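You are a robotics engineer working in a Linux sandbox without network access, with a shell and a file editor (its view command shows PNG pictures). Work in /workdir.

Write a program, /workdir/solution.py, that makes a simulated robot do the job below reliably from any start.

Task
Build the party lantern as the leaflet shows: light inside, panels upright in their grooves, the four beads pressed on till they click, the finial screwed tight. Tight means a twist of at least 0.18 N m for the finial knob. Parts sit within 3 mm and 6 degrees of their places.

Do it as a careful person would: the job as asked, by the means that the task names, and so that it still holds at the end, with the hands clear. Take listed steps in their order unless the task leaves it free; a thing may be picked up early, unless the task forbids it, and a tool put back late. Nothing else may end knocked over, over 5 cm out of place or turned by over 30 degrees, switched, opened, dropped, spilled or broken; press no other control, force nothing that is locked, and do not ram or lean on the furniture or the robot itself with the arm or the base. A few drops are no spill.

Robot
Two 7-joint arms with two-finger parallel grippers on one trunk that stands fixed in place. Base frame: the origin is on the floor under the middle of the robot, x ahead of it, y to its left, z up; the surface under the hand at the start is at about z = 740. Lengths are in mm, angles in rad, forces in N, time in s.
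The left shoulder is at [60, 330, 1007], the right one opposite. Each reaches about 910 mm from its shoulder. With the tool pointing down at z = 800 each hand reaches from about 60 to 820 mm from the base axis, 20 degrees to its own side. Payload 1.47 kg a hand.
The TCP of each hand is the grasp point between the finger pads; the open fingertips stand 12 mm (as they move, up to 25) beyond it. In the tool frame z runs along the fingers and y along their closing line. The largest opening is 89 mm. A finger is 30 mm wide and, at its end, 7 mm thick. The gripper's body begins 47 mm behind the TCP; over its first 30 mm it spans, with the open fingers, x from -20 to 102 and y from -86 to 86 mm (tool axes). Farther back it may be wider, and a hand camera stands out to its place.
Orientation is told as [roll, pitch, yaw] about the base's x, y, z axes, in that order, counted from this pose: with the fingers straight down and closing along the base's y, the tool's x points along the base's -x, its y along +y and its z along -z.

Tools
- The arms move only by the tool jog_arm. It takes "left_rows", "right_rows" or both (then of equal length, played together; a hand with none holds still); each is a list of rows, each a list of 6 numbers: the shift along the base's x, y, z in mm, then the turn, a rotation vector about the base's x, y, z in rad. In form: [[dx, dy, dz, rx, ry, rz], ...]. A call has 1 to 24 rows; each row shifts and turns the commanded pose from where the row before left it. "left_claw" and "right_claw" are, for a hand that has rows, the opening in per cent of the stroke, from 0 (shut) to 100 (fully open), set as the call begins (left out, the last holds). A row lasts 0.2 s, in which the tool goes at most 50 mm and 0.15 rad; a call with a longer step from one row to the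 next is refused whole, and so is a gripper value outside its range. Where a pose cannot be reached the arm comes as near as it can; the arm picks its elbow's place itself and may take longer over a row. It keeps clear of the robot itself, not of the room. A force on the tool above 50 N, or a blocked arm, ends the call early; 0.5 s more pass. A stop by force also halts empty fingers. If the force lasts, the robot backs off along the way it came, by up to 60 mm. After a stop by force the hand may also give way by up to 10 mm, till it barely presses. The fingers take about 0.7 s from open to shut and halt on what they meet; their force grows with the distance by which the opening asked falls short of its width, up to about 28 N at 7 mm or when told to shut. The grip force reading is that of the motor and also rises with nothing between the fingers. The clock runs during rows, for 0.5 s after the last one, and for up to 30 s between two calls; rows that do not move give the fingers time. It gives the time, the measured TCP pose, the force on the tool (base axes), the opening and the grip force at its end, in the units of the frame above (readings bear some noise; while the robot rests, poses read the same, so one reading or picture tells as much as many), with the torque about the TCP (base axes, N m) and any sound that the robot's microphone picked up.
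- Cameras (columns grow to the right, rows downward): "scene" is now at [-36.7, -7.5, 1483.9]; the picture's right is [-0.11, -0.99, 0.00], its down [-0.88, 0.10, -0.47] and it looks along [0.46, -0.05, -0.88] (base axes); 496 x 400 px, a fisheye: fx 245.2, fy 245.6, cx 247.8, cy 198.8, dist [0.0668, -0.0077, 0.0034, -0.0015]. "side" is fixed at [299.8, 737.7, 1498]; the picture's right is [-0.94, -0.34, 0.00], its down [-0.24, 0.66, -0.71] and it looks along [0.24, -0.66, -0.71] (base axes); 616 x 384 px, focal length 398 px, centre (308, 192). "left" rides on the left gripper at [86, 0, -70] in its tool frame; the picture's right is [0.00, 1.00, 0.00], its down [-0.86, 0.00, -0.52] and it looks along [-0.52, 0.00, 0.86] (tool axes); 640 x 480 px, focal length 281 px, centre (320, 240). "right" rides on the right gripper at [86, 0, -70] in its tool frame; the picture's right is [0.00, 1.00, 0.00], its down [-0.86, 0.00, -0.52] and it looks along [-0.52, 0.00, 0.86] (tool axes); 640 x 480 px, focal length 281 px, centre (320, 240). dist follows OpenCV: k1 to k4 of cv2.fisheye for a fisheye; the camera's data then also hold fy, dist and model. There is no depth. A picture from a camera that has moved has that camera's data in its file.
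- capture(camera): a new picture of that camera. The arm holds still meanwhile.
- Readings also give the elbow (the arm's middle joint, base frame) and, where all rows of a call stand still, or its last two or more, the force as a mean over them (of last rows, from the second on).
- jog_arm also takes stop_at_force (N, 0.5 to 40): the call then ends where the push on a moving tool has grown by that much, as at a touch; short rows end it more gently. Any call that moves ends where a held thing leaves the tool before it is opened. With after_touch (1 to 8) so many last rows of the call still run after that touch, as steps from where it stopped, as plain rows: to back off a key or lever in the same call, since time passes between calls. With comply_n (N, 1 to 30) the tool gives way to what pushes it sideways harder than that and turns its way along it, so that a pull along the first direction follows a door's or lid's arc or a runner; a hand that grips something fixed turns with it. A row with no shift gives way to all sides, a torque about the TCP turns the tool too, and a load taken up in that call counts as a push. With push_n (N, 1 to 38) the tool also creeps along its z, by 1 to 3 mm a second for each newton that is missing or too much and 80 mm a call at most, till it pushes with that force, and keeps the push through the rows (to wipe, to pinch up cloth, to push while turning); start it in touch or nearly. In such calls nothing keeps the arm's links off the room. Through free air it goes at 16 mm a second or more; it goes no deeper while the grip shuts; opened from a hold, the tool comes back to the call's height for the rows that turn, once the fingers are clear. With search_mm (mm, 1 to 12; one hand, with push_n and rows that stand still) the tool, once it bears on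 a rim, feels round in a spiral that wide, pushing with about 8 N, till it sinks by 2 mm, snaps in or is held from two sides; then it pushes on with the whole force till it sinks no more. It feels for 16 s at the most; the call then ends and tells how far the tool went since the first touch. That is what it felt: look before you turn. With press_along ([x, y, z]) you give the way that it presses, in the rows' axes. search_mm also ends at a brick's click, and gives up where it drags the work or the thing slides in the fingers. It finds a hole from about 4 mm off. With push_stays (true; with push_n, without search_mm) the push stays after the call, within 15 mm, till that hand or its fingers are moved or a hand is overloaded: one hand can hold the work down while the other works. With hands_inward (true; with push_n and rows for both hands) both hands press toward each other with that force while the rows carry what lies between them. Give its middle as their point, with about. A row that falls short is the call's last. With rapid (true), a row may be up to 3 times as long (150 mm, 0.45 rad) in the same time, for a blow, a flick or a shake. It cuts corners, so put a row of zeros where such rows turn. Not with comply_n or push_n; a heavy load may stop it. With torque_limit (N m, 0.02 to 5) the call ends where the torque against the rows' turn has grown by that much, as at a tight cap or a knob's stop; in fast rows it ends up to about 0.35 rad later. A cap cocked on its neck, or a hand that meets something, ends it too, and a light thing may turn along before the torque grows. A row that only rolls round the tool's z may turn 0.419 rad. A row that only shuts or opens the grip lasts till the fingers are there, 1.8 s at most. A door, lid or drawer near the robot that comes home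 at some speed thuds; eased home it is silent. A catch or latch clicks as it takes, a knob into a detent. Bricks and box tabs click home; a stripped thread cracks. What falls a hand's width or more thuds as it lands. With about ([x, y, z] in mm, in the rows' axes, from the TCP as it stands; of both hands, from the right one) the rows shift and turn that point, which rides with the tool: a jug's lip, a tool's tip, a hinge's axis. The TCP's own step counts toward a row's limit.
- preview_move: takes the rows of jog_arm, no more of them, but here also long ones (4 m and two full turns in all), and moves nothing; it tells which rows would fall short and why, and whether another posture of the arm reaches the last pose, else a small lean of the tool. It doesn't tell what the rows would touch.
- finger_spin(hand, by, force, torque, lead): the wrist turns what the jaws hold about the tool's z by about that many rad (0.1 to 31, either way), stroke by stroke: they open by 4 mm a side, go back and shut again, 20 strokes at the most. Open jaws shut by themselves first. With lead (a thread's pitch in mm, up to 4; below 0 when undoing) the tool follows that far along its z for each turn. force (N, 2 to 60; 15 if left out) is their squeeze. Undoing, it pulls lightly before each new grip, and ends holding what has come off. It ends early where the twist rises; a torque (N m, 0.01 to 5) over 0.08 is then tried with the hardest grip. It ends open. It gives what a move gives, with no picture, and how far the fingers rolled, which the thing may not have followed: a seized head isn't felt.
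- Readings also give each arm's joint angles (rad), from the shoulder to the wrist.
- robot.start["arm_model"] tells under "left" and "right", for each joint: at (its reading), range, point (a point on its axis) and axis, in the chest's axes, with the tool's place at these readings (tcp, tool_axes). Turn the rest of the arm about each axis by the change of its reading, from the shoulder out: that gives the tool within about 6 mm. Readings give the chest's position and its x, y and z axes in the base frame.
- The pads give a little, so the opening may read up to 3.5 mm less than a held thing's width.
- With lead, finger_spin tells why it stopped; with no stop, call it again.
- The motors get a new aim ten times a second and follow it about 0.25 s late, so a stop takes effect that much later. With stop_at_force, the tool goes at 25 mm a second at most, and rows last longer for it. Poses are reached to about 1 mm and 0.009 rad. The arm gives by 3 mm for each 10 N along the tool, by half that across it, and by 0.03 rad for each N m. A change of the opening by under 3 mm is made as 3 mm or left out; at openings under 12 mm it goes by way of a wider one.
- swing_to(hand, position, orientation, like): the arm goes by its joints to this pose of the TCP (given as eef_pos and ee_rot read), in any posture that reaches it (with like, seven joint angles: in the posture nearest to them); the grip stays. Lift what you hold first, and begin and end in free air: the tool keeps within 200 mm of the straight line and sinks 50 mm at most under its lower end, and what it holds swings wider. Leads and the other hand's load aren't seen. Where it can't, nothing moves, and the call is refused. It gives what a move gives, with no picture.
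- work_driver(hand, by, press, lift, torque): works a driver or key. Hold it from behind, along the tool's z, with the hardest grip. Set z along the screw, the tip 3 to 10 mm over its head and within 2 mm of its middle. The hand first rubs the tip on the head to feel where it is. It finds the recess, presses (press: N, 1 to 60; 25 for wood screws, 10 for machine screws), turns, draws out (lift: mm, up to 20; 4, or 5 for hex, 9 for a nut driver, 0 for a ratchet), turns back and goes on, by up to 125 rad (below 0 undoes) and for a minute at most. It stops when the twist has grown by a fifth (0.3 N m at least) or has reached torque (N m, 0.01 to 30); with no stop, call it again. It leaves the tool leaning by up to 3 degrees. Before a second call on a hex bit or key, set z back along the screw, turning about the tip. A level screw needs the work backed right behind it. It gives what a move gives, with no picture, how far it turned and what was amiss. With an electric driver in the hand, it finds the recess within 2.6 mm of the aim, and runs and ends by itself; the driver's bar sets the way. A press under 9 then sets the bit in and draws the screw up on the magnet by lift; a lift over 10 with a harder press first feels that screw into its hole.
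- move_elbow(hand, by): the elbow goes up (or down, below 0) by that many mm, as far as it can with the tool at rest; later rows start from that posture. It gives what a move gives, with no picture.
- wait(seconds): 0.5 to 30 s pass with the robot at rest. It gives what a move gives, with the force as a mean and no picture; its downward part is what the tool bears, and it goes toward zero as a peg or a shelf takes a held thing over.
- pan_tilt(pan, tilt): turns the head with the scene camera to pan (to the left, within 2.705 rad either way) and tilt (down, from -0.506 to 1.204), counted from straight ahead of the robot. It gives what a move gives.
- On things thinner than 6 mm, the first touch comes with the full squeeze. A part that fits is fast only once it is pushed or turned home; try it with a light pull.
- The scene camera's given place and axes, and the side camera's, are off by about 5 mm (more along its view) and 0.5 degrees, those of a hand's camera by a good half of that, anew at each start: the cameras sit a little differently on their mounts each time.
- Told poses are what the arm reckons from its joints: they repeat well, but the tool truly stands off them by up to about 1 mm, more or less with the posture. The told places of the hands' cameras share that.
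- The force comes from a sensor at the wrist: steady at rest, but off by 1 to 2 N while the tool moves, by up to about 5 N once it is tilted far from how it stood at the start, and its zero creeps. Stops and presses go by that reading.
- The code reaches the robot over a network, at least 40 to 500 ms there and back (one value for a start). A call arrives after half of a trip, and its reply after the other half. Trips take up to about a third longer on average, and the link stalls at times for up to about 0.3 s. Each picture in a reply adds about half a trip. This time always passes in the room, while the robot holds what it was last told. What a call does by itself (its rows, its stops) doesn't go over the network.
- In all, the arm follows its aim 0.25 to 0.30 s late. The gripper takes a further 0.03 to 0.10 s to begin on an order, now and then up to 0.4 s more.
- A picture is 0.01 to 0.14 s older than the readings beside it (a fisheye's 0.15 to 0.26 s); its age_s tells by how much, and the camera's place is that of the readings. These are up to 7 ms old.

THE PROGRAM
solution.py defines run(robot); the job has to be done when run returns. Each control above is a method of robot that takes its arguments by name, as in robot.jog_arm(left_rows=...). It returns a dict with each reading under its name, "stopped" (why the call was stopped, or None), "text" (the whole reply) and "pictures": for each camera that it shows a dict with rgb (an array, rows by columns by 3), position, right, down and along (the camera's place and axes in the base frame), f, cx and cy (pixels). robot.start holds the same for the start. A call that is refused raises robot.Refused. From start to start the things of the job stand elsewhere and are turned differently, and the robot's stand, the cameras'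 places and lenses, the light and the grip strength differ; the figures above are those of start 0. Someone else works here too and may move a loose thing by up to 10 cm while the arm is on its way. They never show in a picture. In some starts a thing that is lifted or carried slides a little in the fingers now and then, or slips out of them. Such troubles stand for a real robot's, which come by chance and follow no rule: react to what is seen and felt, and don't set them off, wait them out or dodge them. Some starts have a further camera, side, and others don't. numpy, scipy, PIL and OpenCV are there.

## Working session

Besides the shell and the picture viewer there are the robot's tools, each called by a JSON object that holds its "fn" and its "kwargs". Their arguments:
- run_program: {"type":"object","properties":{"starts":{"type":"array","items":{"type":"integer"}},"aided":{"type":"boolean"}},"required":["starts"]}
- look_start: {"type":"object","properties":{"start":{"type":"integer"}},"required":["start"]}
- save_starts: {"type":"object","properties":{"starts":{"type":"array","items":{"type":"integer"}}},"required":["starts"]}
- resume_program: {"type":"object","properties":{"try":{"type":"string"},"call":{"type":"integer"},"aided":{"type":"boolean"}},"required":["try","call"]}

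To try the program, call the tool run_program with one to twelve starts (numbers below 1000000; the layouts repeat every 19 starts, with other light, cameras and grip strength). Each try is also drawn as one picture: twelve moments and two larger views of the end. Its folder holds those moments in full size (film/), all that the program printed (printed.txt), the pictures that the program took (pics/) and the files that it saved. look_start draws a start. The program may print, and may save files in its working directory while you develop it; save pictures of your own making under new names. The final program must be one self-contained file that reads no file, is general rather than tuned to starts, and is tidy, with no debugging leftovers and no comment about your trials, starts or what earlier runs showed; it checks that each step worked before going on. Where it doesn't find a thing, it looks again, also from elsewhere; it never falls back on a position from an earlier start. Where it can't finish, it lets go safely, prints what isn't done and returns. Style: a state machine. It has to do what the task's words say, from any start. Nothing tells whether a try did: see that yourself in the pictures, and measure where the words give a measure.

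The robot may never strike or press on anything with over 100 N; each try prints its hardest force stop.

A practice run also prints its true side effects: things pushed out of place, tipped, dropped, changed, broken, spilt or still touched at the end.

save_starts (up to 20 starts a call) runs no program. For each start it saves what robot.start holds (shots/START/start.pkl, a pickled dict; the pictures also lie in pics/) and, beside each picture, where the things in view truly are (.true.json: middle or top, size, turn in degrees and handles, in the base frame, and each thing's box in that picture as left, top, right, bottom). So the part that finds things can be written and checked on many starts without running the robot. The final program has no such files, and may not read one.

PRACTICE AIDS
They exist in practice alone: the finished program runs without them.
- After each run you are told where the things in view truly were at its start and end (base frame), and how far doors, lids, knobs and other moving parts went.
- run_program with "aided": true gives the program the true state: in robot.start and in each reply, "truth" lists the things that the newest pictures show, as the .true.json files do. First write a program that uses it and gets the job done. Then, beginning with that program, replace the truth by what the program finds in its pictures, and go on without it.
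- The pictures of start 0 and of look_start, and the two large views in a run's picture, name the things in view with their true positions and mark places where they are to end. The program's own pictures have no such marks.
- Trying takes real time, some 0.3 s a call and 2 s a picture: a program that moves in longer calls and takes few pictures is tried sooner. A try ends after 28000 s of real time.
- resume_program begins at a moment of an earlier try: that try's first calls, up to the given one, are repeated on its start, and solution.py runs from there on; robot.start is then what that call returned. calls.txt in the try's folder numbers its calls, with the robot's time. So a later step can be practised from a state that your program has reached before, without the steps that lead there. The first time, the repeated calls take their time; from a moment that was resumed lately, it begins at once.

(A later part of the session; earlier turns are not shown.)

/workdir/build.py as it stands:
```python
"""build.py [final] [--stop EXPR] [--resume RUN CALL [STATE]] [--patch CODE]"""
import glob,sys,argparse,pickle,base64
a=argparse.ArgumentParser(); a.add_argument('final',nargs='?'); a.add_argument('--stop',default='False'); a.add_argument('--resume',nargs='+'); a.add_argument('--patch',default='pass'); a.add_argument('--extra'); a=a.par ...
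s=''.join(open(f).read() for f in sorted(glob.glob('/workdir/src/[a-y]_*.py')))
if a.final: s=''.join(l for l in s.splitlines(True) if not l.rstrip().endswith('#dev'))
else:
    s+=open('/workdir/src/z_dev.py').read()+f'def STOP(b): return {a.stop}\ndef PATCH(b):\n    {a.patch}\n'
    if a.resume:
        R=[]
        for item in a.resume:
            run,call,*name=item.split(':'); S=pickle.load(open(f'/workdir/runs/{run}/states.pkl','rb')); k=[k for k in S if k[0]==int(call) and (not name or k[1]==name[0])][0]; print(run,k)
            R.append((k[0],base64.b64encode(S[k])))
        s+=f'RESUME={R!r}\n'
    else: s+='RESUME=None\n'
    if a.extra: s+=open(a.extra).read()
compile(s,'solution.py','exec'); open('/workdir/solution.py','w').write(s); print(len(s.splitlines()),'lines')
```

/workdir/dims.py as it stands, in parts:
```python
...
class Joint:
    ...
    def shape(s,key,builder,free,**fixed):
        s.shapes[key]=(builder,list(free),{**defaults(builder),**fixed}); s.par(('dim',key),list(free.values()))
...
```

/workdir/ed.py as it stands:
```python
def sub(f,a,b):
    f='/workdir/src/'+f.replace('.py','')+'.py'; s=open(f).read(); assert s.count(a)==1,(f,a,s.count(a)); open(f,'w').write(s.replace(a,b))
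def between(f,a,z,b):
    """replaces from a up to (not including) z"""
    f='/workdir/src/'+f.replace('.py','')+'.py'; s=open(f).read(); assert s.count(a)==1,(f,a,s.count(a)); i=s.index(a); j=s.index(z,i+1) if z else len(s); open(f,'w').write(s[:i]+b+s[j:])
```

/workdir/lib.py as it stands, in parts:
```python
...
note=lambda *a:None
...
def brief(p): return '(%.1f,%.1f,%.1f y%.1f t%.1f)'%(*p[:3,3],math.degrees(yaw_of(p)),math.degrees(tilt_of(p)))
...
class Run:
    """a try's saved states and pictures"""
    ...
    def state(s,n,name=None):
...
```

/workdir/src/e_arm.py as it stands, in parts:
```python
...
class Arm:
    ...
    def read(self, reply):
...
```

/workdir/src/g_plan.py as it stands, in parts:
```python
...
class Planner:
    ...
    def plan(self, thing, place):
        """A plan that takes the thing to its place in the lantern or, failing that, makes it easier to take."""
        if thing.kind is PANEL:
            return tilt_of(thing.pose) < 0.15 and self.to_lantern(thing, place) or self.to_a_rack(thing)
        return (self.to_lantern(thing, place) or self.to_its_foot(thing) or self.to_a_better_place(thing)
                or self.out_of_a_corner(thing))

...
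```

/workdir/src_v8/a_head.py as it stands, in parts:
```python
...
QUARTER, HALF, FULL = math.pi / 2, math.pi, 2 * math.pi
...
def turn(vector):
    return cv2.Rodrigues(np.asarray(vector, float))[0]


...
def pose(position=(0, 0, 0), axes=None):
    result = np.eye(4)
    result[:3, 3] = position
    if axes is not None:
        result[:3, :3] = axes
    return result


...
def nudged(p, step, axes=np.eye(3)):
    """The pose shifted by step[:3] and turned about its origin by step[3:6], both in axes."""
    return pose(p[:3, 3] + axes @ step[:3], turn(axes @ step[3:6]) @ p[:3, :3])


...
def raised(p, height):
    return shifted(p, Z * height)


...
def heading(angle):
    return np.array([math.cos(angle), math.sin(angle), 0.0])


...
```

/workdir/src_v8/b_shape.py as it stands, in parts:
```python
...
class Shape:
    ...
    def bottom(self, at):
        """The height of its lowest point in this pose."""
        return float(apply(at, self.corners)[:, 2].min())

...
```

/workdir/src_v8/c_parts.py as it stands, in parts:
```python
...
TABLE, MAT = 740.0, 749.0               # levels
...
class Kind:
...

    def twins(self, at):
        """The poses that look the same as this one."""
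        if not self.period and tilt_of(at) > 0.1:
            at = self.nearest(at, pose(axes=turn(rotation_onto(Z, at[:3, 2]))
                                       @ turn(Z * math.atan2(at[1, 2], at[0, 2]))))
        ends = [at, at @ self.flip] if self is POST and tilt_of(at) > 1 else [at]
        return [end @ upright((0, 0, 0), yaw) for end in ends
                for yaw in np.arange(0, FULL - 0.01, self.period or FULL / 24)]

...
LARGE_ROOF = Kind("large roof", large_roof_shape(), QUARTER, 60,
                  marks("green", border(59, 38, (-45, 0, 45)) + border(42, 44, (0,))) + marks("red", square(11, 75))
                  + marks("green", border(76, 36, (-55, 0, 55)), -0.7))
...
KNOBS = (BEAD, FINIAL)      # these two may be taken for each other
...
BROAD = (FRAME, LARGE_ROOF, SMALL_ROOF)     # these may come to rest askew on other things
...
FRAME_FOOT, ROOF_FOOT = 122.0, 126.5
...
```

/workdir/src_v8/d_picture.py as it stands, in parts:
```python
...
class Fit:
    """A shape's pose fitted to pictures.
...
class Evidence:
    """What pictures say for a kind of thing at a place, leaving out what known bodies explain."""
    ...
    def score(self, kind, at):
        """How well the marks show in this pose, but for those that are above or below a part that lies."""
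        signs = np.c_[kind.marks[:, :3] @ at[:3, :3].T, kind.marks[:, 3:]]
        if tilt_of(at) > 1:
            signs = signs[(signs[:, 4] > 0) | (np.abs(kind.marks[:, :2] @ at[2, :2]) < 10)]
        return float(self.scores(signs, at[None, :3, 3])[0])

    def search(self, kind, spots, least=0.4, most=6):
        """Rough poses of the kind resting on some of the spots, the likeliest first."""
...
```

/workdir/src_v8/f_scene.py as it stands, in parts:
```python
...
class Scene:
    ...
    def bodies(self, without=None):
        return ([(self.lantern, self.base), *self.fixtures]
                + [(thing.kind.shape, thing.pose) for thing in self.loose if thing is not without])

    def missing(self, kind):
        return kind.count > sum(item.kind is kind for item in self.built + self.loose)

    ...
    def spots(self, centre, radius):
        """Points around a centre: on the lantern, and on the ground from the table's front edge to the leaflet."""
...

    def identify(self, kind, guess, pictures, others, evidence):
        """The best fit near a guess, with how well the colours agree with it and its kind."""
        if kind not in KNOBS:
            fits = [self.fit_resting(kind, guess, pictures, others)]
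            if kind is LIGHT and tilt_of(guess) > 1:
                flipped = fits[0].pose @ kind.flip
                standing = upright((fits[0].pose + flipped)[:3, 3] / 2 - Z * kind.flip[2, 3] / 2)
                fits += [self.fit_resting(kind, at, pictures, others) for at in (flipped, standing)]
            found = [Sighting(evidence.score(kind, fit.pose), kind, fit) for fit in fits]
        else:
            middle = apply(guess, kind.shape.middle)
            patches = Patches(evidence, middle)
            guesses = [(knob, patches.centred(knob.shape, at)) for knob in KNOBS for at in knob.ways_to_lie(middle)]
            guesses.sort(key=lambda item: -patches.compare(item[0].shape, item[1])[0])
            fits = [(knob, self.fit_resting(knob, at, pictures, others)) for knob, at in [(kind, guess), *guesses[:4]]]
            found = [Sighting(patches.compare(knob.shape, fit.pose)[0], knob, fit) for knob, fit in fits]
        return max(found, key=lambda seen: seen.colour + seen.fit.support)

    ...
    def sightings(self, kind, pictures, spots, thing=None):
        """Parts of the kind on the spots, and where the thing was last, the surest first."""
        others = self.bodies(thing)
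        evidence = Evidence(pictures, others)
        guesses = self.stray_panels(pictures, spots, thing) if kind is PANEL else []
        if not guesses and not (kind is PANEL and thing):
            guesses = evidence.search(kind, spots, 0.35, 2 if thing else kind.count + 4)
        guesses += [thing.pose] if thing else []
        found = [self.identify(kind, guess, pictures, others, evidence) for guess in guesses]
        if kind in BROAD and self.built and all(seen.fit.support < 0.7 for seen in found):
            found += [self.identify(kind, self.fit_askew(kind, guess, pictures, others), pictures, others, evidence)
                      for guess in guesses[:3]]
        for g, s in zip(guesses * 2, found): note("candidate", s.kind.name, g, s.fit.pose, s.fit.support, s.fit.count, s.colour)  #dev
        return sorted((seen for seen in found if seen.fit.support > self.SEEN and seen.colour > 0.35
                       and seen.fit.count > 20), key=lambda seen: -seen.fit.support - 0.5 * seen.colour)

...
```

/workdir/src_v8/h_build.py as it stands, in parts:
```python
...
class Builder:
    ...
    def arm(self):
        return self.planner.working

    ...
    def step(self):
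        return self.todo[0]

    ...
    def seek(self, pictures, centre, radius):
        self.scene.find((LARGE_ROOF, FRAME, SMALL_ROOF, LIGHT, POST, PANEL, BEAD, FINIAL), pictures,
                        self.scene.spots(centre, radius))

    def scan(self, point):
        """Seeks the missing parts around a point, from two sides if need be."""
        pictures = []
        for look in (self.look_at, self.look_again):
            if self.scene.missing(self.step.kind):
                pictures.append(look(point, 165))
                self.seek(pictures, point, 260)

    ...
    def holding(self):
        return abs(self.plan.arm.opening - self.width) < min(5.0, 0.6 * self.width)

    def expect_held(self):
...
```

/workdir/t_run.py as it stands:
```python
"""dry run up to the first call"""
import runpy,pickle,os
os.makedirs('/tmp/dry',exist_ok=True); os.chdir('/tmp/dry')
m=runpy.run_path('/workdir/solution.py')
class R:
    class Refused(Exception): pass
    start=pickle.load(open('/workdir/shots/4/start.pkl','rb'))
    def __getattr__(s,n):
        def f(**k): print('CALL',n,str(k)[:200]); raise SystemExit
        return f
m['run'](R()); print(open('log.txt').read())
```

```bash
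cd /workdir && python3 - <<'E'
from ed import *
sub('h_build','''        return abs(self.plan.arm.opening - self.width) < min(5.0, 0.6 * self.width)
''','''        """Whether the fingers are shut on the part; a knob that is only moved aside may sit askew in them."""
        slack, askew = min(5.0, 0.6 * self.width), self.thing.kind in KNOBS and not self.plan.seats
        return -slack < self.plan.arm.opening - self.width < slack + 3 * askew
''')
E
grep -n "FORCED DROP large" runs/023_start0/log.txt | cut -c1-150; awk '/FORCED DROP large/{c++} c>=1' runs/023_start0/log.txt | grep -E "^==|candidate|found|TRUTH|capture|STOP|inspected|FORCED" | sed -E 's/(TRUTH).*(large roof [^|]*).*/\1 \2/' | cut -c1-150 | head -70; sed -n '/^class Evidence/,/^class Patches/p' src/d_picture.py
```

```text
903:     FORCED DROP large roof 60 (508.2,92.6,926.4 y90.0 t0.4)
     FORCED DROP large roof 60 (508.2,92.6,926.4 y90.0 t0.4)
== recover call 413 clock 741 real 3795 cpu 79 large roof 3 tries 2
== choose call 415 clock 743 real 3802 cpu 79 large roof 3 tries 2
== search call 415 clock 743 real 3802 cpu 79 large roof 3 tries 2
417 capture camera=left
     TRUTH large roof [530.0, 130.0, 941.0] y108.0 t39.0
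     candidate large roof (533.1,178.3,769.0 y0.0 t0.0) (532.2,177.6,769.0 y0.7 t0.0) 0.47 30 0.56
     candidate large roof (529.1,194.3,769.0 y75.0 t0.0) (529.5,194.1,769.0 y77.9 t0.0) 0.45 22 0.67
     candidate large roof (549.1,202.3,769.0 y30.0 t0.0) (551.3,200.2,769.0 y20.8 t0.0) 0.24 47 0.57
     candidate large roof (513.1,198.3,769.0 y7.5 t0.0) (516.0,200.0,769.0 y4.5 t0.0) 0.43 40 0.62
     candidate large roof (517.1,182.3,769.0 y0.0 t0.0) (516.5,186.0,769.0 y10.8 t0.0) 0.52 27 0.22
     candidate large roof (533.1,178.3,769.0 y0.0 t0.0) (541.3,194.8,769.0 y-6.3 t0.0) 0.51 23 0.57
     candidate large roof (529.1,194.3,769.0 y75.0 t0.0) (517.4,199.8,769.0 y95.0 t0.0) 0.46 44 0.62
     candidate large roof (549.1,202.3,769.0 y30.0 t0.0) (528.1,187.2,797.7 y44.1 t23.7) 0.47 78 0.21
419 capture camera=left
     candidate large roof (533.1,182.3,769.0 y60.0 t0.0) (533.3,185.8,769.0 y55.5 t0.0) 0.21 146 0.53
     candidate large roof (461.1,162.3,749.0 y45.0 t0.0) (459.9,161.0,749.0 y45.9 t0.0) 0.25 170 0.35
     candidate large roof (473.1,190.3,769.0 y37.5 t0.0) (471.7,189.3,749.0 y30.6 t0.0) 0.25 150 0.15
     candidate large roof (469.1,158.3,769.0 y15.0 t0.0) (468.5,157.1,749.0 y20.1 t0.0) 0.37 135 0.30
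     candidate large roof (521.1,174.3,769.0 y7.5 t0.0) (521.7,175.8,769.0 y19.3 t0.0) 0.22 150 0.23
     candidate large roof (533.1,182.3,769.0 y60.0 t0.0) (532.9,182.9,769.0 y65.0 t0.0) 0.19 148 0.50
     candidate large roof (461.1,162.3,749.0 y45.0 t0.0) (466.1,166.1,749.0 y52.1 t0.0) 0.29 136 0.20
     candidate large roof (473.1,190.3,769.0 y37.5 t0.0) (482.1,195.2,769.0 y41.3 t0.0) 0.25 195 0.28
420 jog_arm left_rows=[-26.2 -51.6 -117.9 0 -0 -0.131]x6 left_claw=100.00 -> t763.0 [535.9 95.4 975.0] [-0.039 0.016 -3.1] F[-1.2 1.5 5.3] T[0.22 0.02
== recover call 420 clock 763 real 3877 cpu 91 large roof 3 tries 3
== choose call 421 clock 764 real 3887 cpu 91 large roof 3 tries 3
== search call 421 clock 764 real 3887 cpu 91 large roof 3 tries 3
423 capture camera=left
     TRUTH large roof [531.0, 132.0, 940.0] y114.0 t43.0
     candidate large roof (485.1,142.3,769.0 y7.5 t0.0) (486.9,141.1,769.0 y11.8 t0.0) 0.48 33 0.47
     candidate large roof (485.1,126.3,769.0 y75.0 t0.0) (488.0,124.7,769.0 y75.1 t0.0) 0.31 35 0.27
     candidate large roof (485.1,166.3,769.0 y0.0 t0.0) (482.4,163.2,769.0 y11.2 t0.0) 0.40 64 0.62
     candidate large roof (469.1,146.3,769.0 y37.5 t0.0) (469.2,151.7,749.0 y37.4 t0.0) 0.30 50 0.43
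     candidate large roof (497.1,58.3,749.0 y15.0 t0.0) (500.8,61.6,769.0 y17.0 t0.0) 0.46 139 0.47
     candidate large roof (485.1,142.3,769.0 y7.5 t0.0) (489.3,129.3,769.0 y11.7 t0.0) 0.47 38 0.08
     candidate large roof (485.1,126.3,769.0 y75.0 t0.0) (495.1,112.6,769.0 y94.7 t0.0) 0.58 30 -0.06
     candidate large roof (485.1,166.3,769.0 y0.0 t0.0) (483.9,155.6,769.0 y10.4 t0.0) 0.50 44 0.62
425 capture camera=left
     candidate large roof (465.1,158.3,749.0 y67.5 t0.0) (466.7,159.4,749.0 y72.7 t0.0) 0.28 137 0.42
     candidate large roof (465.1,170.3,769.0 y7.5 t0.0) (475.5,165.8,749.0 y10.2 t0.0) 0.35 117 0.36
     candidate large roof (461.1,174.3,749.0 y0.0 t0.0) (470.5,170.3,749.0 y-0.7 t0.0) 0.36 150 0.40
     candidate large roof (529.1,190.3,769.0 y22.5 t0.0) (532.9,190.8,769.0 y19.5 t0.0) 0.16 137 0.50
     candidate large roof (545.1,186.3,769.0 y52.5 t0.0) (537.4,188.9,769.0 y53.3 t0.0) 0.16 152 0.35
     candidate large roof (465.1,158.3,749.0 y67.5 t0.0) (475.5,165.8,749.0 y99.3 t0.0) 0.36 112 0.36
     candidate large roof (465.1,170.3,769.0 y7.5 t0.0) (475.4,165.9,749.0 y9.5 t0.0) 0.36 117 0.36
     candidate large roof (461.1,174.3,749.0 y0.0 t0.0) (447.5,173.9,749.0 y6.3 t0.0) 0.33 273 0.36
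426 jog_arm left_rows=[-4.2 -59.9 -102.9 0 0 -0.06]x6 left_claw=100.00 -> t785.1 [530.2 50.7 994.0] [0.038 0.025 1.6] F[-0.9 0 1.3] T[-0.04 -0.11 0] o
== recover call 426 clock 785 real 3960 cpu 104 large roof 3 tries 4
== choose call 427 clock 786 real 3974 cpu 104 large roof 3 tries 4
== search call 427 clock 786 real 3974 cpu 104 large roof 3 tries 4
429 capture camera=left
     TRUTH large roof [529.0, 128.0, 942.0] y111.0 t38.0
     candidate large roof (521.1,174.3,769.0 y0.0 t0.0) (520.5,178.4,769.0 y-20.8 t0.0) 0.57 33 0.22
     candidate large roof (517.1,190.3,769.0 y0.0 t0.0) (518.9,195.8,769.0 y-8.8 t0.0) 0.38 34 0.43
     candidate large roof (533.1,182.3,769.0 y37.5 t0.0) (529.6,181.0,769.0 y12.7 t0.0) 0.48 22 0.57
     candidate large roof (533.1,202.3,769.0 y75.0 t0.0) (533.0,202.0,769.0 y69.6 t0.0) 0.34 46 0.62
     candidate large roof (557.1,202.3,769.0 y15.0 t0.0) (556.6,202.3,769.0 y9.5 t0.0) 0.41 61 0.62
     candidate large roof (521.1,174.3,769.0 y0.0 t0.0) (532.2,178.0,769.0 y-0.2 t0.0) 0.41 32 0.57
     candidate large roof (517.1,190.3,769.0 y0.0 t0.0) (536.2,186.6,787.1 y-9.9 t27.8) 0.37 57 0.58
     candidate large roof (533.1,182.3,769.0 y37.5 t0.0) (528.4,194.4,769.0 y6.0 t0.0) 0.48 32 0.57
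431 capture camera=left
     candidate large roof (533.1,174.3,769.0 y0.0 t0.0) (527.3,176.8,769.0 y-11.2 t0.0) 0.16 153 0.37
     candidate large roof (465.1,154.3,749.0 y67.5 t0.0) (462.9,151.4,749.0 y66.3 t0.0) 0.29 149 0.45
     candidate large roof (517.1,174.3,769.0 y0.0 t0.0) (520.5,175.1,769.0 y-12.5 t0.0) 0.23 154 0.40
     candidate large roof (465.1,162.3,769.0 y15.0 t0.0) (467.5,163.5,749.0 y15.4 t0.0) 0.32 136 0.37
     candidate large roof (501.1,174.3,769.0 y0.0 t0.0) (500.8,177.8,769.0 y4.9 t0.0) 0.24 155 0.25
     candidate large roof (533.1,174.3,769.0 y0.0 t0.0) (524.0,185.7,769.0 y18.1 t0.0) 0.24 133 0.32
     candidate large roof (465.1,154.3,749.0 y67.5 t0.0) (469.5,140.3,769.0 y59.4 t0.0) 0.29 207 0.35
     candidate large roof (517.1,174.3,769.0 y0.0 t0.0) (503.6,183.1,769.0 y3.8 t0.0) 0.28 156 0.32
433 capture camera=left
class Evidence:
    """What pictures say for a kind of thing at a place, leaving out what known bodies explain."""

    def __init__(self, pictures, bodies):
        self.views = [(p, inverse(p.camera), *self.cover(p, [*bodies, *p.hand()])) for p in pictures]

    @staticmethod
    def cover(picture, bodies):
        """For each pixel, the depth and the tone of the nearest known solid."""
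        depth = np.full(picture.rgb.shape[:2], np.inf, np.float32)
        tones = np.full(picture.rgb.shape[:2], -1, np.int16)
        to_camera = inverse(picture.camera)
        solids = [solid for shape, at in bodies for solid in outlines(picture, to_camera @ at, shape)]
        for outline, distance, tone in sorted(solids, key=lambda solid: -solid[1]):
            for layer, value in ((depth, distance), (tones, TONES.index(tone))):
                cv2.fillConvexPoly(layer, outline, value)
                cv2.polylines(layer, [outline], True, value, 3)
        return depth, tones

    def scores(self, signs, spots):
        """For each spot, how well the marks show around it (up to 1)."""
        tones, weights = signs[:, 3].astype(int), signs[:, 4]
        shown, seen = np.zeros((2, len(spots), len(signs)), np.float32)
        for picture, to_camera, depth, covering in self.views:
            local = apply(to_camera, spots)[:, None] + signs[:, :3] @ to_camera[:3, :3].T
            pixels = picture.pixels(local)
            valid = picture.shows(pixels) & (local[..., 2] > 30) & (local[..., 2] < 620)
            u, v = np.moveaxis((pixels * valid[..., None]).round().astype(int), -1, 0)
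            valid &= (depth[v, u] > local[..., 2]) & (covering[v, u] != tones)
            shown += picture.tones[tones, v, u] * valid
            seen += valid
        own, foreign = np.maximum(weights, 0), np.minimum(weights, 0)
        return shown @ own / (seen @ own + 0.15 * own.sum()) + shown @ foreign / (seen @ (weights < 0) + 1)

    def score(self, kind, at):
        """How well the marks show in this pose, but for those that are above or below a part that lies."""
        signs = np.c_[kind.marks[:, :3] @ at[:3, :3].T, kind.marks[:, 3:]]
        if tilt_of(at) > 1:
            signs = signs[(signs[:, 4] > 0) | (np.abs(kind.marks[:, :2] @ at[2, :2]) < 10)]
        return float(self.scores(signs, at[None, :3, 3])[0])

    def search(self, kind, spots, least=0.4, most=6):
        """Rough poses of the kind resting on some of the spots, the likeliest first."""
        found = []
        for rest, headings in kind.rests:
            signs = np.c_[apply(rest, kind.marks[:, :3]), kind.marks[:, 3:]]
            core = self.scores(signs[(signs[:, 4] > 0) & (np.hypot(*signs[:, :2].T) <= kind.core)], spots)
            likely = spots[np.argsort(-core)[:min(1500, int((core > 0.3).sum()))]]
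            table = np.array([self.scores(np.c_[signs[:, :3] @ turn(Z * yaw).T, signs[:, 3:]], likely)
                              for yaw in headings])
            found += [(table[k, i], upright(likely[i], headings[k]) @ rest, likely[i])
                      for i, k in enumerate(table.argmax(0)) if table[k, i] > least]
        best = []
        for score, at, spot in sorted(found, key=lambda item: -item[0]):
            if len(best) < most and all(np.linalg.norm(spot - other) > 14 for _, other in best):
                best.append((at, spot))
        return [at for at, _ in best]


def blossom_poses(picture):
    """Rough poses of the panels whose blossoms show in the picture; each may be tilted in two ways."""
    redness = np.log(cv2.GaussianBlur(picture.rgb, (0, 0), 1.0) + 12) @ (1, -1.5, 0.5)
    _, labels, stats, spots = cv2.connectedComponentsWithStats(np.uint8(redness > 0.2))
    small = [index for index in np.unique(labels[redness > 0.35]) if 10 < stats[index, 4] < 1500][:50]
    if len(small) < 5:
        return []
    areas, spots, model = stats[small, 4], spots[small], np.c_[BLOSSOMS, np.ones(len(BLOSSOMS))]
    triples, matches = np.array(list(itertools.permutations(range(len(spots)), 3))), []
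    for three in ([0, 1, 2], [3, 5, 6], [4, 1, 6], [0, 3, 5]):
        maps = np.linalg.inv(model[three]) @ spots[triples]
        sizes = areas[triples] / (1e-9 - np.linalg.det(maps[:, :2]))[:, None]       # in square mm
        for mapping in maps[((sizes > 35) & (sizes < 150)).all(1)]:
            misses = np.linalg.norm((spots - mapping[2]) @ np.linalg.inv(mapping[:2]) - BLOSSOMS[:, None], axis=2)
            matches.append((ramp(misses.min(1), 7, 2).sum(), misses.argmin(1), misses.min(1) < 6))
    lens = np.array([[picture.focal, 0, picture.centre[0]], [0, picture.focal, picture.centre[1]], [0, 0, 1]])
    poses, taken = [], set()
    for score, nearest, met in sorted(matches, key=lambda match: -match[0]):
        if score > 4.8 and taken.isdisjoint(nearest[met]):
            taken.update(nearest[met])
            _, turns, places, _ = cv2.solvePnPGeneric(np.insert(BLOSSOMS[met], 1, -2, axis=1), spots[nearest[met]],
                                                      lens, None, flags=cv2.SOLVEPNP_IPPE)
            poses += [picture.camera @ pose(place.ravel(), turn(vector)) for vector, place in zip(turns, places)]
    return [at for at in poses if np.isfinite(at).all()]


class Patches:
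```

```bash
cd /workdir && python3 - <<'E'
from ed import *
sub('d_picture','''    def search(self, kind, spots, least=0.4, most=6):
        """Rough poses of the kind resting on some of the spots, the likeliest first."""
        found = []
        for rest, headings in kind.rests:''','''    def search(self, kind, spots, least=0.4, most=6, rests=None):
        """Rough poses of the kind resting on some of the spots, the likeliest first."""
        found = []
        for rest, headings in rests or kind.rests:''')
sub('c_parts','''    def twins(self, at):
''','''    def ways_to_lean(self):
        """Rests with an edge or a corner propped up, each with all headings."""
        leans = [pose(axes=turn(Y * tilt) @ turn(Z * yaw)) for tilt in (0.4, 0.7) for yaw in np.arange(4) * QUARTER / 4]
        return [(raised(at, -self.shape.bottom(at) - 5), np.arange(16) * FULL / 16) for at in leans]

    def twins(self, at):
''')
between('f_scene','    @staticmethod\n    def fit_askew(','    def identify(','''    @staticmethod
    def fit_askew(kind, guess, pictures, others):
        """The best pose near a guess for a part that rests on other things, and may lean any way."""
        leans = [np.zeros(3), *(0.25 * heading(k * FULL / 6) for k in range(6))]
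        guesses = [kind.shape.nudged(guess, np.r_[0, 0, height, lean]) for lean in leans for height in (-8, 8, 24)]
        fits = [Fit(kind.shape, at, pictures, [10, 10, 10, 0.2, 0.2, 0.2], others, reaches=(16, 12, 8, 5, 3, 2))
                for at in guesses]
        return max(fits, key=lambda fit: fit.support).pose

''')
E
cat > t41.py <<'E'
from lib import *
r=Run('023_start0'); b=r.state(415,'search'); sc=b.scene
for a in (417,423,429):
  for z in (a,a+2):
    pics=r.pics(a,z); spots=sc.spots(sc.base[:3,3],260); others=sc.bodies(); ev=Evidence(pics,others); t=time.time()
    deck=spots[spots[:,2]>MAT+100]
    for tag,sp in (('all',spots),('deck',deck)):
        G=ev.search(LARGE_ROOF,sp,0.2,2,LARGE_ROOF.ways_to_lean())
        for g in G:
            s=sc.identify(LARGE_ROOF,sc.fit_askew(LARGE_ROOF,g,pics,others),pics,others,ev)
            print(a,z,tag,brief(g),'%.2f'%ev.score(LARGE_ROOF,g),brief(s.fit.pose@pose(Z*55)),'%.2f %d %.2f'%(s.fit.support,s.fit.count,s.colour),'%.1fs'%(time.time()-t),flush=True)
E
python3 t41.py
```

```text
417 417 all (541.1,150.3,776.5 y90.0 t22.9) 0.75 (534.2,176.7,824.0 y71.1 t0.0) 0.48 39 0.50 2.2s
417 417 all (553.1,126.3,794.3 y135.0 t40.1) 0.75 (530.1,171.2,824.0 y132.4 t0.0) 0.35 51 0.21 3.3s
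417 417 deck (505.1,142.3,894.3 y-0.0 t22.9) 0.61 (530.7,129.7,941.0 y11.1 t38.9) 0.80 228 0.70 4.9s
417 417 deck (513.1,86.3,908.3 y90.0 t40.1) 0.57 (530.7,129.7,941.0 y101.1 t38.9) 0.79 228 0.70 6.2s
417 419 all (541.1,150.3,776.5 y90.0 t22.9) 0.68 (533.6,172.3,833.6 y77.0 t41.2) 0.42 64 0.34 4.5s
417 419 all (517.1,94.3,912.9 y112.5 t40.1) 0.68 (530.8,129.6,941.5 y101.2 t39.1) 0.83 494 0.84 7.1s
417 419 deck (517.1,94.3,912.9 y112.5 t40.1) 0.68 (530.8,129.6,941.5 y101.2 t39.1) 0.83 494 0.84 10.1s
417 419 deck (509.1,106.3,908.3 y112.5 t40.1) 0.64 (530.8,129.6,941.5 y101.2 t39.1) 0.83 495 0.84 12.6s
423 423 all (529.1,146.3,794.3 y-112.5 t40.1) 0.70 (524.5,110.0,843.1 y-85.5 t47.8) 0.66 76 0.52 2.4s
423 423 all (537.1,130.3,794.3 y-67.5 t40.1) 0.69 (504.9,113.6,824.0 y-85.7 t0.0) 0.46 47 0.44 3.4s
423 423 deck (533.1,102.3,912.9 y112.5 t40.1) 0.73 (531.9,132.3,940.4 y105.1 t42.8) 0.79 266 0.83 5.2s
423 423 deck (513.1,102.3,908.3 y112.5 t40.1) 0.64 (531.9,132.3,940.4 y105.1 t42.8) 0.79 266 0.83 6.6s
423 425 all (525.1,166.3,776.5 y90.0 t22.9) 0.68 (536.5,185.7,824.0 y95.3 t0.0) 0.22 153 0.28 4.4s
423 425 all (541.1,150.3,776.5 y90.0 t22.9) 0.67 (533.5,169.6,824.0 y94.2 t0.0) 0.19 190 0.46 6.5s
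423 425 deck (525.1,102.3,895.6 y112.5 t22.9) 0.59 (531.9,132.1,940.1 y105.0 t42.7) 0.80 491 0.81 9.6s
423 425 deck (517.1,114.3,895.6 y90.0 t22.9) 0.57 (531.9,132.1,940.1 y105.0 t42.7) 0.80 491 0.81 12.1s
429 429 all (533.1,146.3,776.5 y90.0 t22.9) 0.75 (533.0,168.9,824.0 y106.0 t0.0) 0.37 68 0.38 2.1s
429 429 all (521.1,162.3,780.3 y180.0 t22.9) 0.73 (503.8,171.9,824.0 y-179.9 t0.0) 0.39 78 0.22 3.2s
429 429 deck (509.1,134.3,894.3 y-0.0 t22.9) 0.57 (529.4,128.0,941.4 y14.7 t37.7) 0.80 229 0.70 4.8s
429 429 deck (513.1,114.3,894.3 y112.5 t22.9) 0.57 (529.4,128.0,941.4 y104.7 t37.7) 0.81 230 0.70 6.1s
429 431 all (533.1,146.3,776.5 y112.5 t22.9) 0.72 (527.1,174.7,824.0 y109.0 t0.0) 0.22 160 0.31 4.5s
429 431 all (521.1,162.3,780.3 y180.0 t22.9) 0.69 (502.0,176.7,824.0 y-172.4 t0.0) 0.27 148 0.23 6.0s
429 431 deck (521.1,102.3,894.3 y90.0 t22.9) 0.63 (529.4,127.9,941.7 y104.8 t37.8) 0.83 496 0.84 7.8s
429 431 deck (513.1,114.3,895.6 y90.0 t22.9) 0.61 (529.4,127.9,941.7 y104.8 t37.8) 0.83 497 0.84 9.3s
```

```bash
cd /workdir && python3 - <<'E'
from ed import *
sub('f_scene','''            found += [self.identify(kind, self.fit_askew(kind, guess, pictures, others), pictures, others, evidence)
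                      for guess in guesses[:3]]
''','''            guesses = guesses[:3] + [guess for level in (spots, spots[spots[:, 2] > MAT + FRAME_FOOT])
                                     for guess in evidence.search(kind, level, 0.35, 2, kind.ways_to_lean())]
            found += [self.identify(kind, self.fit_askew(kind, guess, pictures, others), pictures, others, evidence)
                      for guess in guesses]
''')
sub('f_scene','for g, s in zip(guesses * 2, found): note("candidate", s.kind.name, g, s.fit.pose','for s in found: note("candidate", s.kind.name, s.fit.pose')
sub('h_build','''        """Seeks the missing parts around a point, from two sides if need be."""
        pictures = []
        for look in (self.look_at, self.look_again):
            if self.scene.missing(self.step.kind):
                pictures.append(look(point, 165))
''','''        """Seeks the missing parts around a point, from two sides if need be; a broad one may jut out high."""
        pictures, level = [], MAT + self.scene.deck() if self.step.kind in BROAD else point[2]
        for look in (self.look_at, self.look_again):
            if self.scene.missing(self.step.kind):
                pictures.append(look(point, level + 165 - point[2]))
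''')
E
cat > t41.py <<'E'
from lib import *
r=Run('023_start0')
for a in (417,423,429):
    b=r.state(415,'search'); sc=b.scene; t=time.time()
    b.seek(r.pics(a,a),sc.base[:3,3],260); print([(x.kind.name,brief(x.pose)) for x in sc.loose],'%.1fs'%(time.time()-t))
E
python3 t41.py; cat x_drops.py | cut -c1-220 | head -50; cat mkdrops.py | head -40
```

```text
[('small roof', '(668.1,-237.8,747.9 y4.0 t11.6)'), ('finial', '(511.2,-164.1,761.9 y-149.7 t90.0)'), ('large roof', '(515.4,98.8,898.2 y11.1 t38.9)')] 7.9s
[('small roof', '(668.1,-237.8,747.9 y4.0 t11.6)'), ('finial', '(511.2,-164.1,761.9 y-149.7 t90.0)'), ('large roof', '(517.5,97.8,900.1 y105.1 t42.8)')] 6.6s
[('small roof', '(668.1,-237.8,747.9 y4.0 t11.6)'), ('finial', '(511.2,-164.1,761.9 y-149.7 t90.0)'), ('large roof', '(520.4,95.6,897.8 y104.7 t37.7)')] 6.3s
DROPS={(395, 241, 1048): {5: 0.81, 6: 0.82, 7: 0.54, 8: 0.32}, (406, 223, 1033): {5: 0.1, 6: 0.41, 9: 30, 14: 40}, (377, 268, 1084): {9: 0.81, 10: 25, 14: 25, 15: 20}, (446, 124, 1011): {9: 15, 14: 0.87, 15: 30}, (401, 2

_carry,_search,_give_up=Builder.carry,Builder.search,Builder.give_up
def carry(self):
    if not hasattr(self,'drops'):
        p=np.array(self.robot.start['left_eef_pos']); self.drops=dict(DROPS[min(DROPS,key=lambda k:np.linalg.norm(p-k))])
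    f=self.drops.pop(len(STEPS)-len(self.todo),None) if self.plan.seats else None
    if f is None: return _carry(self)
    arm=self.plan.arm; hover=raised(self.goal(),self.plan.put.lift)@inverse(self.held)
    way=self.planner.route(arm,arm.within_reach(raised(hover,16)),arm.opening); n=int(f*(len(way)-1))
    rows=[]
    for a,b in zip([arm.aim,*way],way):
        st=step_between(a,b); c=math.ceil(max(np.linalg.norm(st[:3])/49,np.linalg.norm(st[3:])/0.148,0.9)); rows+=[st/c]*c
    n=min(int(f*len(rows)),len(rows)-1)
    if f>=2:
        at=arm.aim; fine=[]
        for st in rows:
            k=3 if apart(at@self.held,self.goal())<f+60 else 1
            for _ in range(k): fine.append(st/k); at=nudged(at,st/k)
        rows=fine; at=arm.aim
        for n,st in enumerate(rows):
            if apart(at@self.held,self.goal())<f+5: break
            at=nudged(at,st)
        rows=rows[:n]+[np.zeros(6)]*3
    for i in range(0,n,24): arm.jog(rows[i:min(n,i+24)])
    note('FORCED DROP',self.thing.kind.name,f,arm.tool@self.held)
    arm.jog(rows[n:n+3],self.width+10); arm.set_fingers(0)
    raise Trouble('forced drop')
def skip(self):
    note('LOST',self.step.kind.name); print('LOST',self.step.kind.name)
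    if self.step.kind not in (LIGHT,BEAD,PANEL) or self.held is not None: raise SystemExit
    kind=self.todo.pop(0).kind; self.tries,self.thing,self.lost_at=0,None,None
    for t in [t for t in self.scene.loose if t.kind is kind and (tilt_of(t.pose)>.2 or t.pose[2,3]>MAT+5)][:1]:
        self.scene.loose.remove(t); self.scene.fixtures.append((kind.shape,t.pose))
    kind.count-=1
    return 'choose'
def search(self):
    try: return _search(self)
    except Trouble as t:
        if 'not found' not in str(t): raise
        note('TROUBLE',t); return skip(self)
def give_up(self): return skip(self) if self.todo else _give_up(self)
Builder.carry,Builder.search,Builder.give_up=carry,search,give_up
import pickle,numpy as np,sys
rng=np.random.default_rng(int(sys.argv[1])); D={}; npanel=int(sys.argv[2])
for i,s in enumerate(map(int,sys.argv[3:])):
    k=tuple(int(round(v)) for v in pickle.load(open(f'shots/{s}/start.pkl','rb'))['left_eef_pos'])
    if i<npanel: steps=[5,6,7,8]
    else: steps=[x for x,p in ((9,.8),(10,.7),(11,.7),(12,.7),(13,.7),(14,.6),(15,.8),(16,.7)) if rng.random()<p]
    D[k]={int(x):round(float(rng.uniform(.05,1)),2) for x in steps}; print(s,D[k])
open('x_drops.py','w').write('DROPS=%r\n'%D+'''
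_carry,_search,_give_up=Builder.carry,Builder.search,Builder.give_up
def carry(self):
    if not hasattr(self,'drops'):
        p=np.array(self.robot.start['left_eef_pos']); self.drops=dict(DROPS[min(DROPS,key=lambda k:np.linalg.norm(p-k))])
    f=self.drops.pop(len(STEPS)-len(self.todo),None) if self.plan.seats else None
    if f is None: return _carry(self)
    arm=self.plan.arm; hover=raised(self.goal(),self.plan.put.lift)@inverse(self.held)
    way=self.planner.route(arm,arm.within_reach(raised(hover,16)),arm.opening); n=int(f*(len(way)-1))
    rows=[]
    for a,b in zip([arm.aim,*way],way):
        st=step_between(a,b); c=math.ceil(max(np.linalg.norm(st[:3])/49,np.linalg.norm(st[3:])/0.148,0.9)); rows+=[st/c]*c
    n=min(int(f*len(rows)),len(rows)-1)
    for i in range(0,n,24): arm.jog(rows[i:min(n,i+24)])
    note('FORCED DROP',self.thing.kind.name,f,arm.tool@self.held)
    arm.jog(rows[n:n+3],self.width+10); arm.set_fingers(0)
    raise Trouble('forced drop')
def skip(self):
    note('LOST',self.step.kind.name); print('LOST',self.step.kind.name)
    if self.step.kind not in (LIGHT,BEAD,PANEL) or self.held is not None: raise SystemExit
    kind=self.todo.pop(0).kind; self.tries,self.thing,self.lost_at=0,None,None
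    for t in [t for t in self.scene.loose if t.kind is kind and (tilt_of(t.pose)>.2 or t.pose[2,3]>MAT+5)][:1]:
        self.scene.loose.remove(t); self.scene.fixtures.append((kind.shape,t.pose))
    kind.count-=1
    return 'choose'
def search(self):
    try: return _search(self)
    except Trouble as t:
        note('TROUBLE',t); return skip(self)
def give_up(self): return skip(self) if self.todo else _give_up(self)
Builder.carry,Builder.search,Builder.give_up=carry,search,give_up
''')
```

```bash
cd /workdir && python3 - <<'E'
import glob,re,numpy as np
for f in sorted(glob.glob('runs/023*/log.txt')):
    truth={}; cands=[]
    for l in open(f):
        if l.startswith('     TRUTH'):
            for m in re.finditer(r'(top frame|large roof|small roof) (\[.*?\]) y\S+ t(\S+)',l): truth[m[1]]=(np.array(eval(m[2])),float(m[3]))
        m=re.match(r'\s+candidate (top frame|large roof|small roof) \(.*?\) \((.*?) y\S+ t(\S+)\) (\S+) (\S+) (\S+)',l)
        if m: cands.append(m)
        m=re.match(r'\s+(found|inspected) (top frame|large roof|small roof) \((.*?) y\S+ t(\S+)\) (\S+)',l)
        if m and float(m[4])>3:
            c=[c for c in cands if c[2]==m[3]]; p=np.array(eval(m[3])); t=truth.get(m[2])
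            print(f[5:16],m[1],m[2],m[3],m[4],'sup',m[5],'count/colour',c[-1].groups()[4:] if c else None,'| true',t and (t[0],t[1]))
E
```

```text
023_start0/ found small roof 668.1,-237.8,747.9 11.6 sup 0.73 count/colour ('349', '0.79') | true (array([ 666., -240.,  761.]), 12.0)
023_start0/ found top frame 542.5,104.4,887.7 20.6 sup 0.87 count/colour ('329', '0.84') | true (array([542., 107., 895.]), 21.0)
023_start0/ inspected top frame 542.9,104.4,888.5 20.7 sup 0.80 count/colour ('635', '0.87') | true (array([542., 107., 895.]), 21.0)
023_start0/ found large roof 491.6,126.4,899.7 40.8 sup 0.64 count/colour ('169', '0.73') | true (array([527., 131., 940.]), 41.0)
023_start0/ inspected large roof 492.5,124.6,898.8 40.7 sup 0.82 count/colour ('481', '0.83') | true (array([527., 131., 940.]), 41.0)
023_start0/ inspected small roof 667.8,-237.8,748.6 11.7 sup 0.93 count/colour ('398', '0.93') | true (array([ 666., -239.,  761.]), 12.0)
023_start0/ found small roof 554.1,77.2,949.5 31.2 sup 0.71 count/colour ('160', '0.56') | true (array([ 565., -189.,  762.]), 0.0)
023_start0/ found small roof 601.3,157.9,975.3 51.6 sup 0.57 count/colour ('158', '0.64') | true (array([ 565., -189.,  762.]), 0.0)
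023_start0/ found small roof 614.5,162.8,943.5 19.9 sup 0.57 count/colour ('138', '0.35') | true (array([ 565., -189.,  762.]), 0.0)
023_start10 found small roof 737.8,-383.2,747.8 9.2 sup 0.74 count/colour ('379', '0.75') | true (array([ 738., -387.,  761.]), 9.0)
023_start10 found top frame 652.0,-141.0,757.8 6.3 sup 0.71 count/colour ('245', '0.86') | true (array([ 652., -143.,  765.]), 6.0)
023_start10 inspected top frame 651.1,-141.0,758.5 6.2 sup 0.79 count/colour ('657', '0.92') | true (array([ 652., -143.,  765.]), 6.0)
023_start10 inspected small roof 737.0,-382.5,747.9 8.8 sup 0.87 count/colour ('406', '0.93') | true (array([ 737., -386.,  761.]), 9.0)
023_start11 found small roof 557.0,-118.2,757.8 15.0 sup 0.80 count/colour ('172', '0.87') | true (array([ 560., -119.,  772.]), 15.0)
023_start11 inspected small roof 557.1,-117.6,758.8 15.1 sup 0.92 count/colour ('369', '0.93') | true (array([ 560., -119.,  772.]), 15.0)
023_start12 found small roof 589.0,-292.5,747.2 8.7 sup 0.83 count/colour ('367', '0.85') | true (array([ 590., -293.,  760.]), 8.0)
023_start12 found top frame 575.8,86.3,889.6 20.3 sup 0.88 count/colour ('330', '0.83') | true (array([575.,  89., 896.]), 20.0)
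023_start12 inspected top frame 575.8,86.2,890.1 20.4 sup 0.86 count/colour ('643', '0.79') | true (array([575.,  89., 896.]), 20.0)
023_start12 found large roof 565.0,109.9,887.3 21.5 sup 0.87 count/colour ('265', '0.83') | true (array([578., 125., 938.]), 22.0)
023_start12 inspected large roof 564.7,110.0,887.0 21.4 sup 0.87 count/colour ('515', '0.86') | true (array([578., 125., 938.]), 22.0)
023_start12 inspected small roof 589.4,-292.7,747.6 8.5 sup 0.92 count/colour ('394', '0.93') | true (array([ 590., -293.,  760.]), 8.0)
023_start12 found small roof 555.1,15.1,761.2 14.8 sup 0.89 count/colour ('116', '0.83') | true (array([556.,  14., 774.]), 15.0)
023_start12 inspected small roof 555.0,15.3,761.5 14.9 sup 0.91 count/colour ('170', '0.87') | true (array([556.,  14., 774.]), 15.0)
023_start15 found top frame 625.4,-58.9,886.1 12.6 sup 0.89 count/colour ('334', '0.80') | true (array([626., -58., 892.]), 13.0)
023_start15 inspected top frame 625.3,-59.0,886.0 12.8 sup 0.86 count/colour ('620', '0.87') | true (array([626., -58., 892.]), 13.0)
023_start16 found small roof 642.6,-306.1,746.6 8.3 sup 0.68 count/colour ('321', '0.78') | true (array([ 643., -309.,  761.]), 8.0)
023_start2/ found small roof 623.6,-324.8,747.1 7.4 sup 0.74 count/colour ('368', '0.80') | true (array([ 625., -326.,  760.]), 7.0)
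023_start2/ found top frame 543.4,7.6,888.5 12.3 sup 0.83 count/colour ('329', '0.83') | true (array([543.,   9., 896.]), 13.0)
023_start2/ inspected top frame 543.6,7.9,889.2 12.8 sup 0.84 count/colour ('608', '0.87') | true (array([543.,   9., 896.]), 13.0)
023_start2/ found large roof 510.0,14.0,888.9 21.8 sup 0.86 count/colour ('263', '0.87') | true (array([524.,  27., 940.]), 22.0)
023_start2/ inspected large roof 509.9,13.6,889.1 21.8 sup 0.85 count/colour ('506', '0.88') | true (array([524.,  27., 940.]), 22.0)
023_start2/ inspected small roof 623.3,-324.9,746.8 7.2 sup 0.88 count/colour ('406', '0.93') | true (array([ 625., -325.,  760.]), 7.0)
023_start8/ found top frame 440.7,-142.1,815.9 36.3 sup 0.62 count/colour ('296', '0.78') | true (array([ 439., -151.,  815.]), 38.0)
023_start8/ found top frame 437.6,-147.4,809.9 38.2 sup 0.91 count/colour ('333', '0.83') | true (array([ 439., -151.,  815.]), 38.0)
023_start8/ inspected top frame 437.7,-147.4,810.0 38.3 sup 0.76 count/colour ('651', '0.55') | true (array([ 439., -151.,  815.]), 38.0)
```

```bash
cd /workdir && python3 - <<'E'
from ed import *
sub('f_scene','''            found += [self.identify(kind, self.fit_askew(kind, guess, pictures, others), pictures, others, evidence)
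                      for guess in guesses]
''','''            askew = [self.identify(kind, self.fit_askew(kind, guess, pictures, others), pictures, others, evidence)
                     for guess in guesses]
            found += [seen for seen in askew if seen.colour + seen.fit.support > 1.35]
''')
import pickle,numpy as np
rng=np.random.default_rng(5); D={}
for s in range(19):
    k=tuple(int(round(v)) for v in pickle.load(open(f'shots/{s}/start.pkl','rb'))['left_eef_pos'])
    D[k]={int(x):(round(float(rng.uniform(.5,.85)),2) if rng.random()<.5 else int(rng.uniform(45,85))) for x in sorted(rng.choice([1,2,3,4],3,replace=False))}
s=open('x_drops.py').read(); open('x_posts.py','w').write('DROPS=%r\n'%D+s[s.index('\n'):])
print(list(D.values())[:4])
E
python3 t41.py; python3 build.py && python3 t_run.py 2>&1 | tail -3; python3 build.py --extra x_posts.py --stop "len(b.todo)<=12"
```

```text
[{1: 0.52, 2: 0.64, 3: 0.52}, {1: 0.65, 2: 80, 4: 60}, {2: 55, 3: 47, 4: 79}, {1: 45, 2: 45, 4: 62}]
[('small roof', '(668.1,-237.8,747.9 y4.0 t11.6)'), ('finial', '(511.2,-164.1,761.9 y-149.7 t90.0)'), ('large roof', '(515.4,98.8,898.2 y11.1 t38.9)')] 7.6s
[('small roof', '(668.1,-237.8,747.9 y4.0 t11.6)'), ('finial', '(511.2,-164.1,761.9 y-149.7 t90.0)'), ('large roof', '(517.5,97.8,900.1 y105.1 t42.8)')] 6.3s
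[('small roof', '(668.1,-237.8,747.9 y4.0 t11.6)'), ('finial', '(511.2,-164.1,761.9 y-149.7 t90.0)'), ('large roof', '(520.4,95.6,897.8 y104.7 t37.7)')] 6.0s
2524 lines
     find lantern (487.8,3.2,747.9 y28.0 t0.3) 0.90 (487.8,3.3,747.9 y28.0 t0.3) 0.89 (487.8,3.3,747.9 y28.0 t0.3) 0.90 (487.8,3.2,747.9 y28.0 t0.3) 0.90
== measure call 0 clock 0 real 1 cpu 1 light 17 tries 0

2568 lines
```

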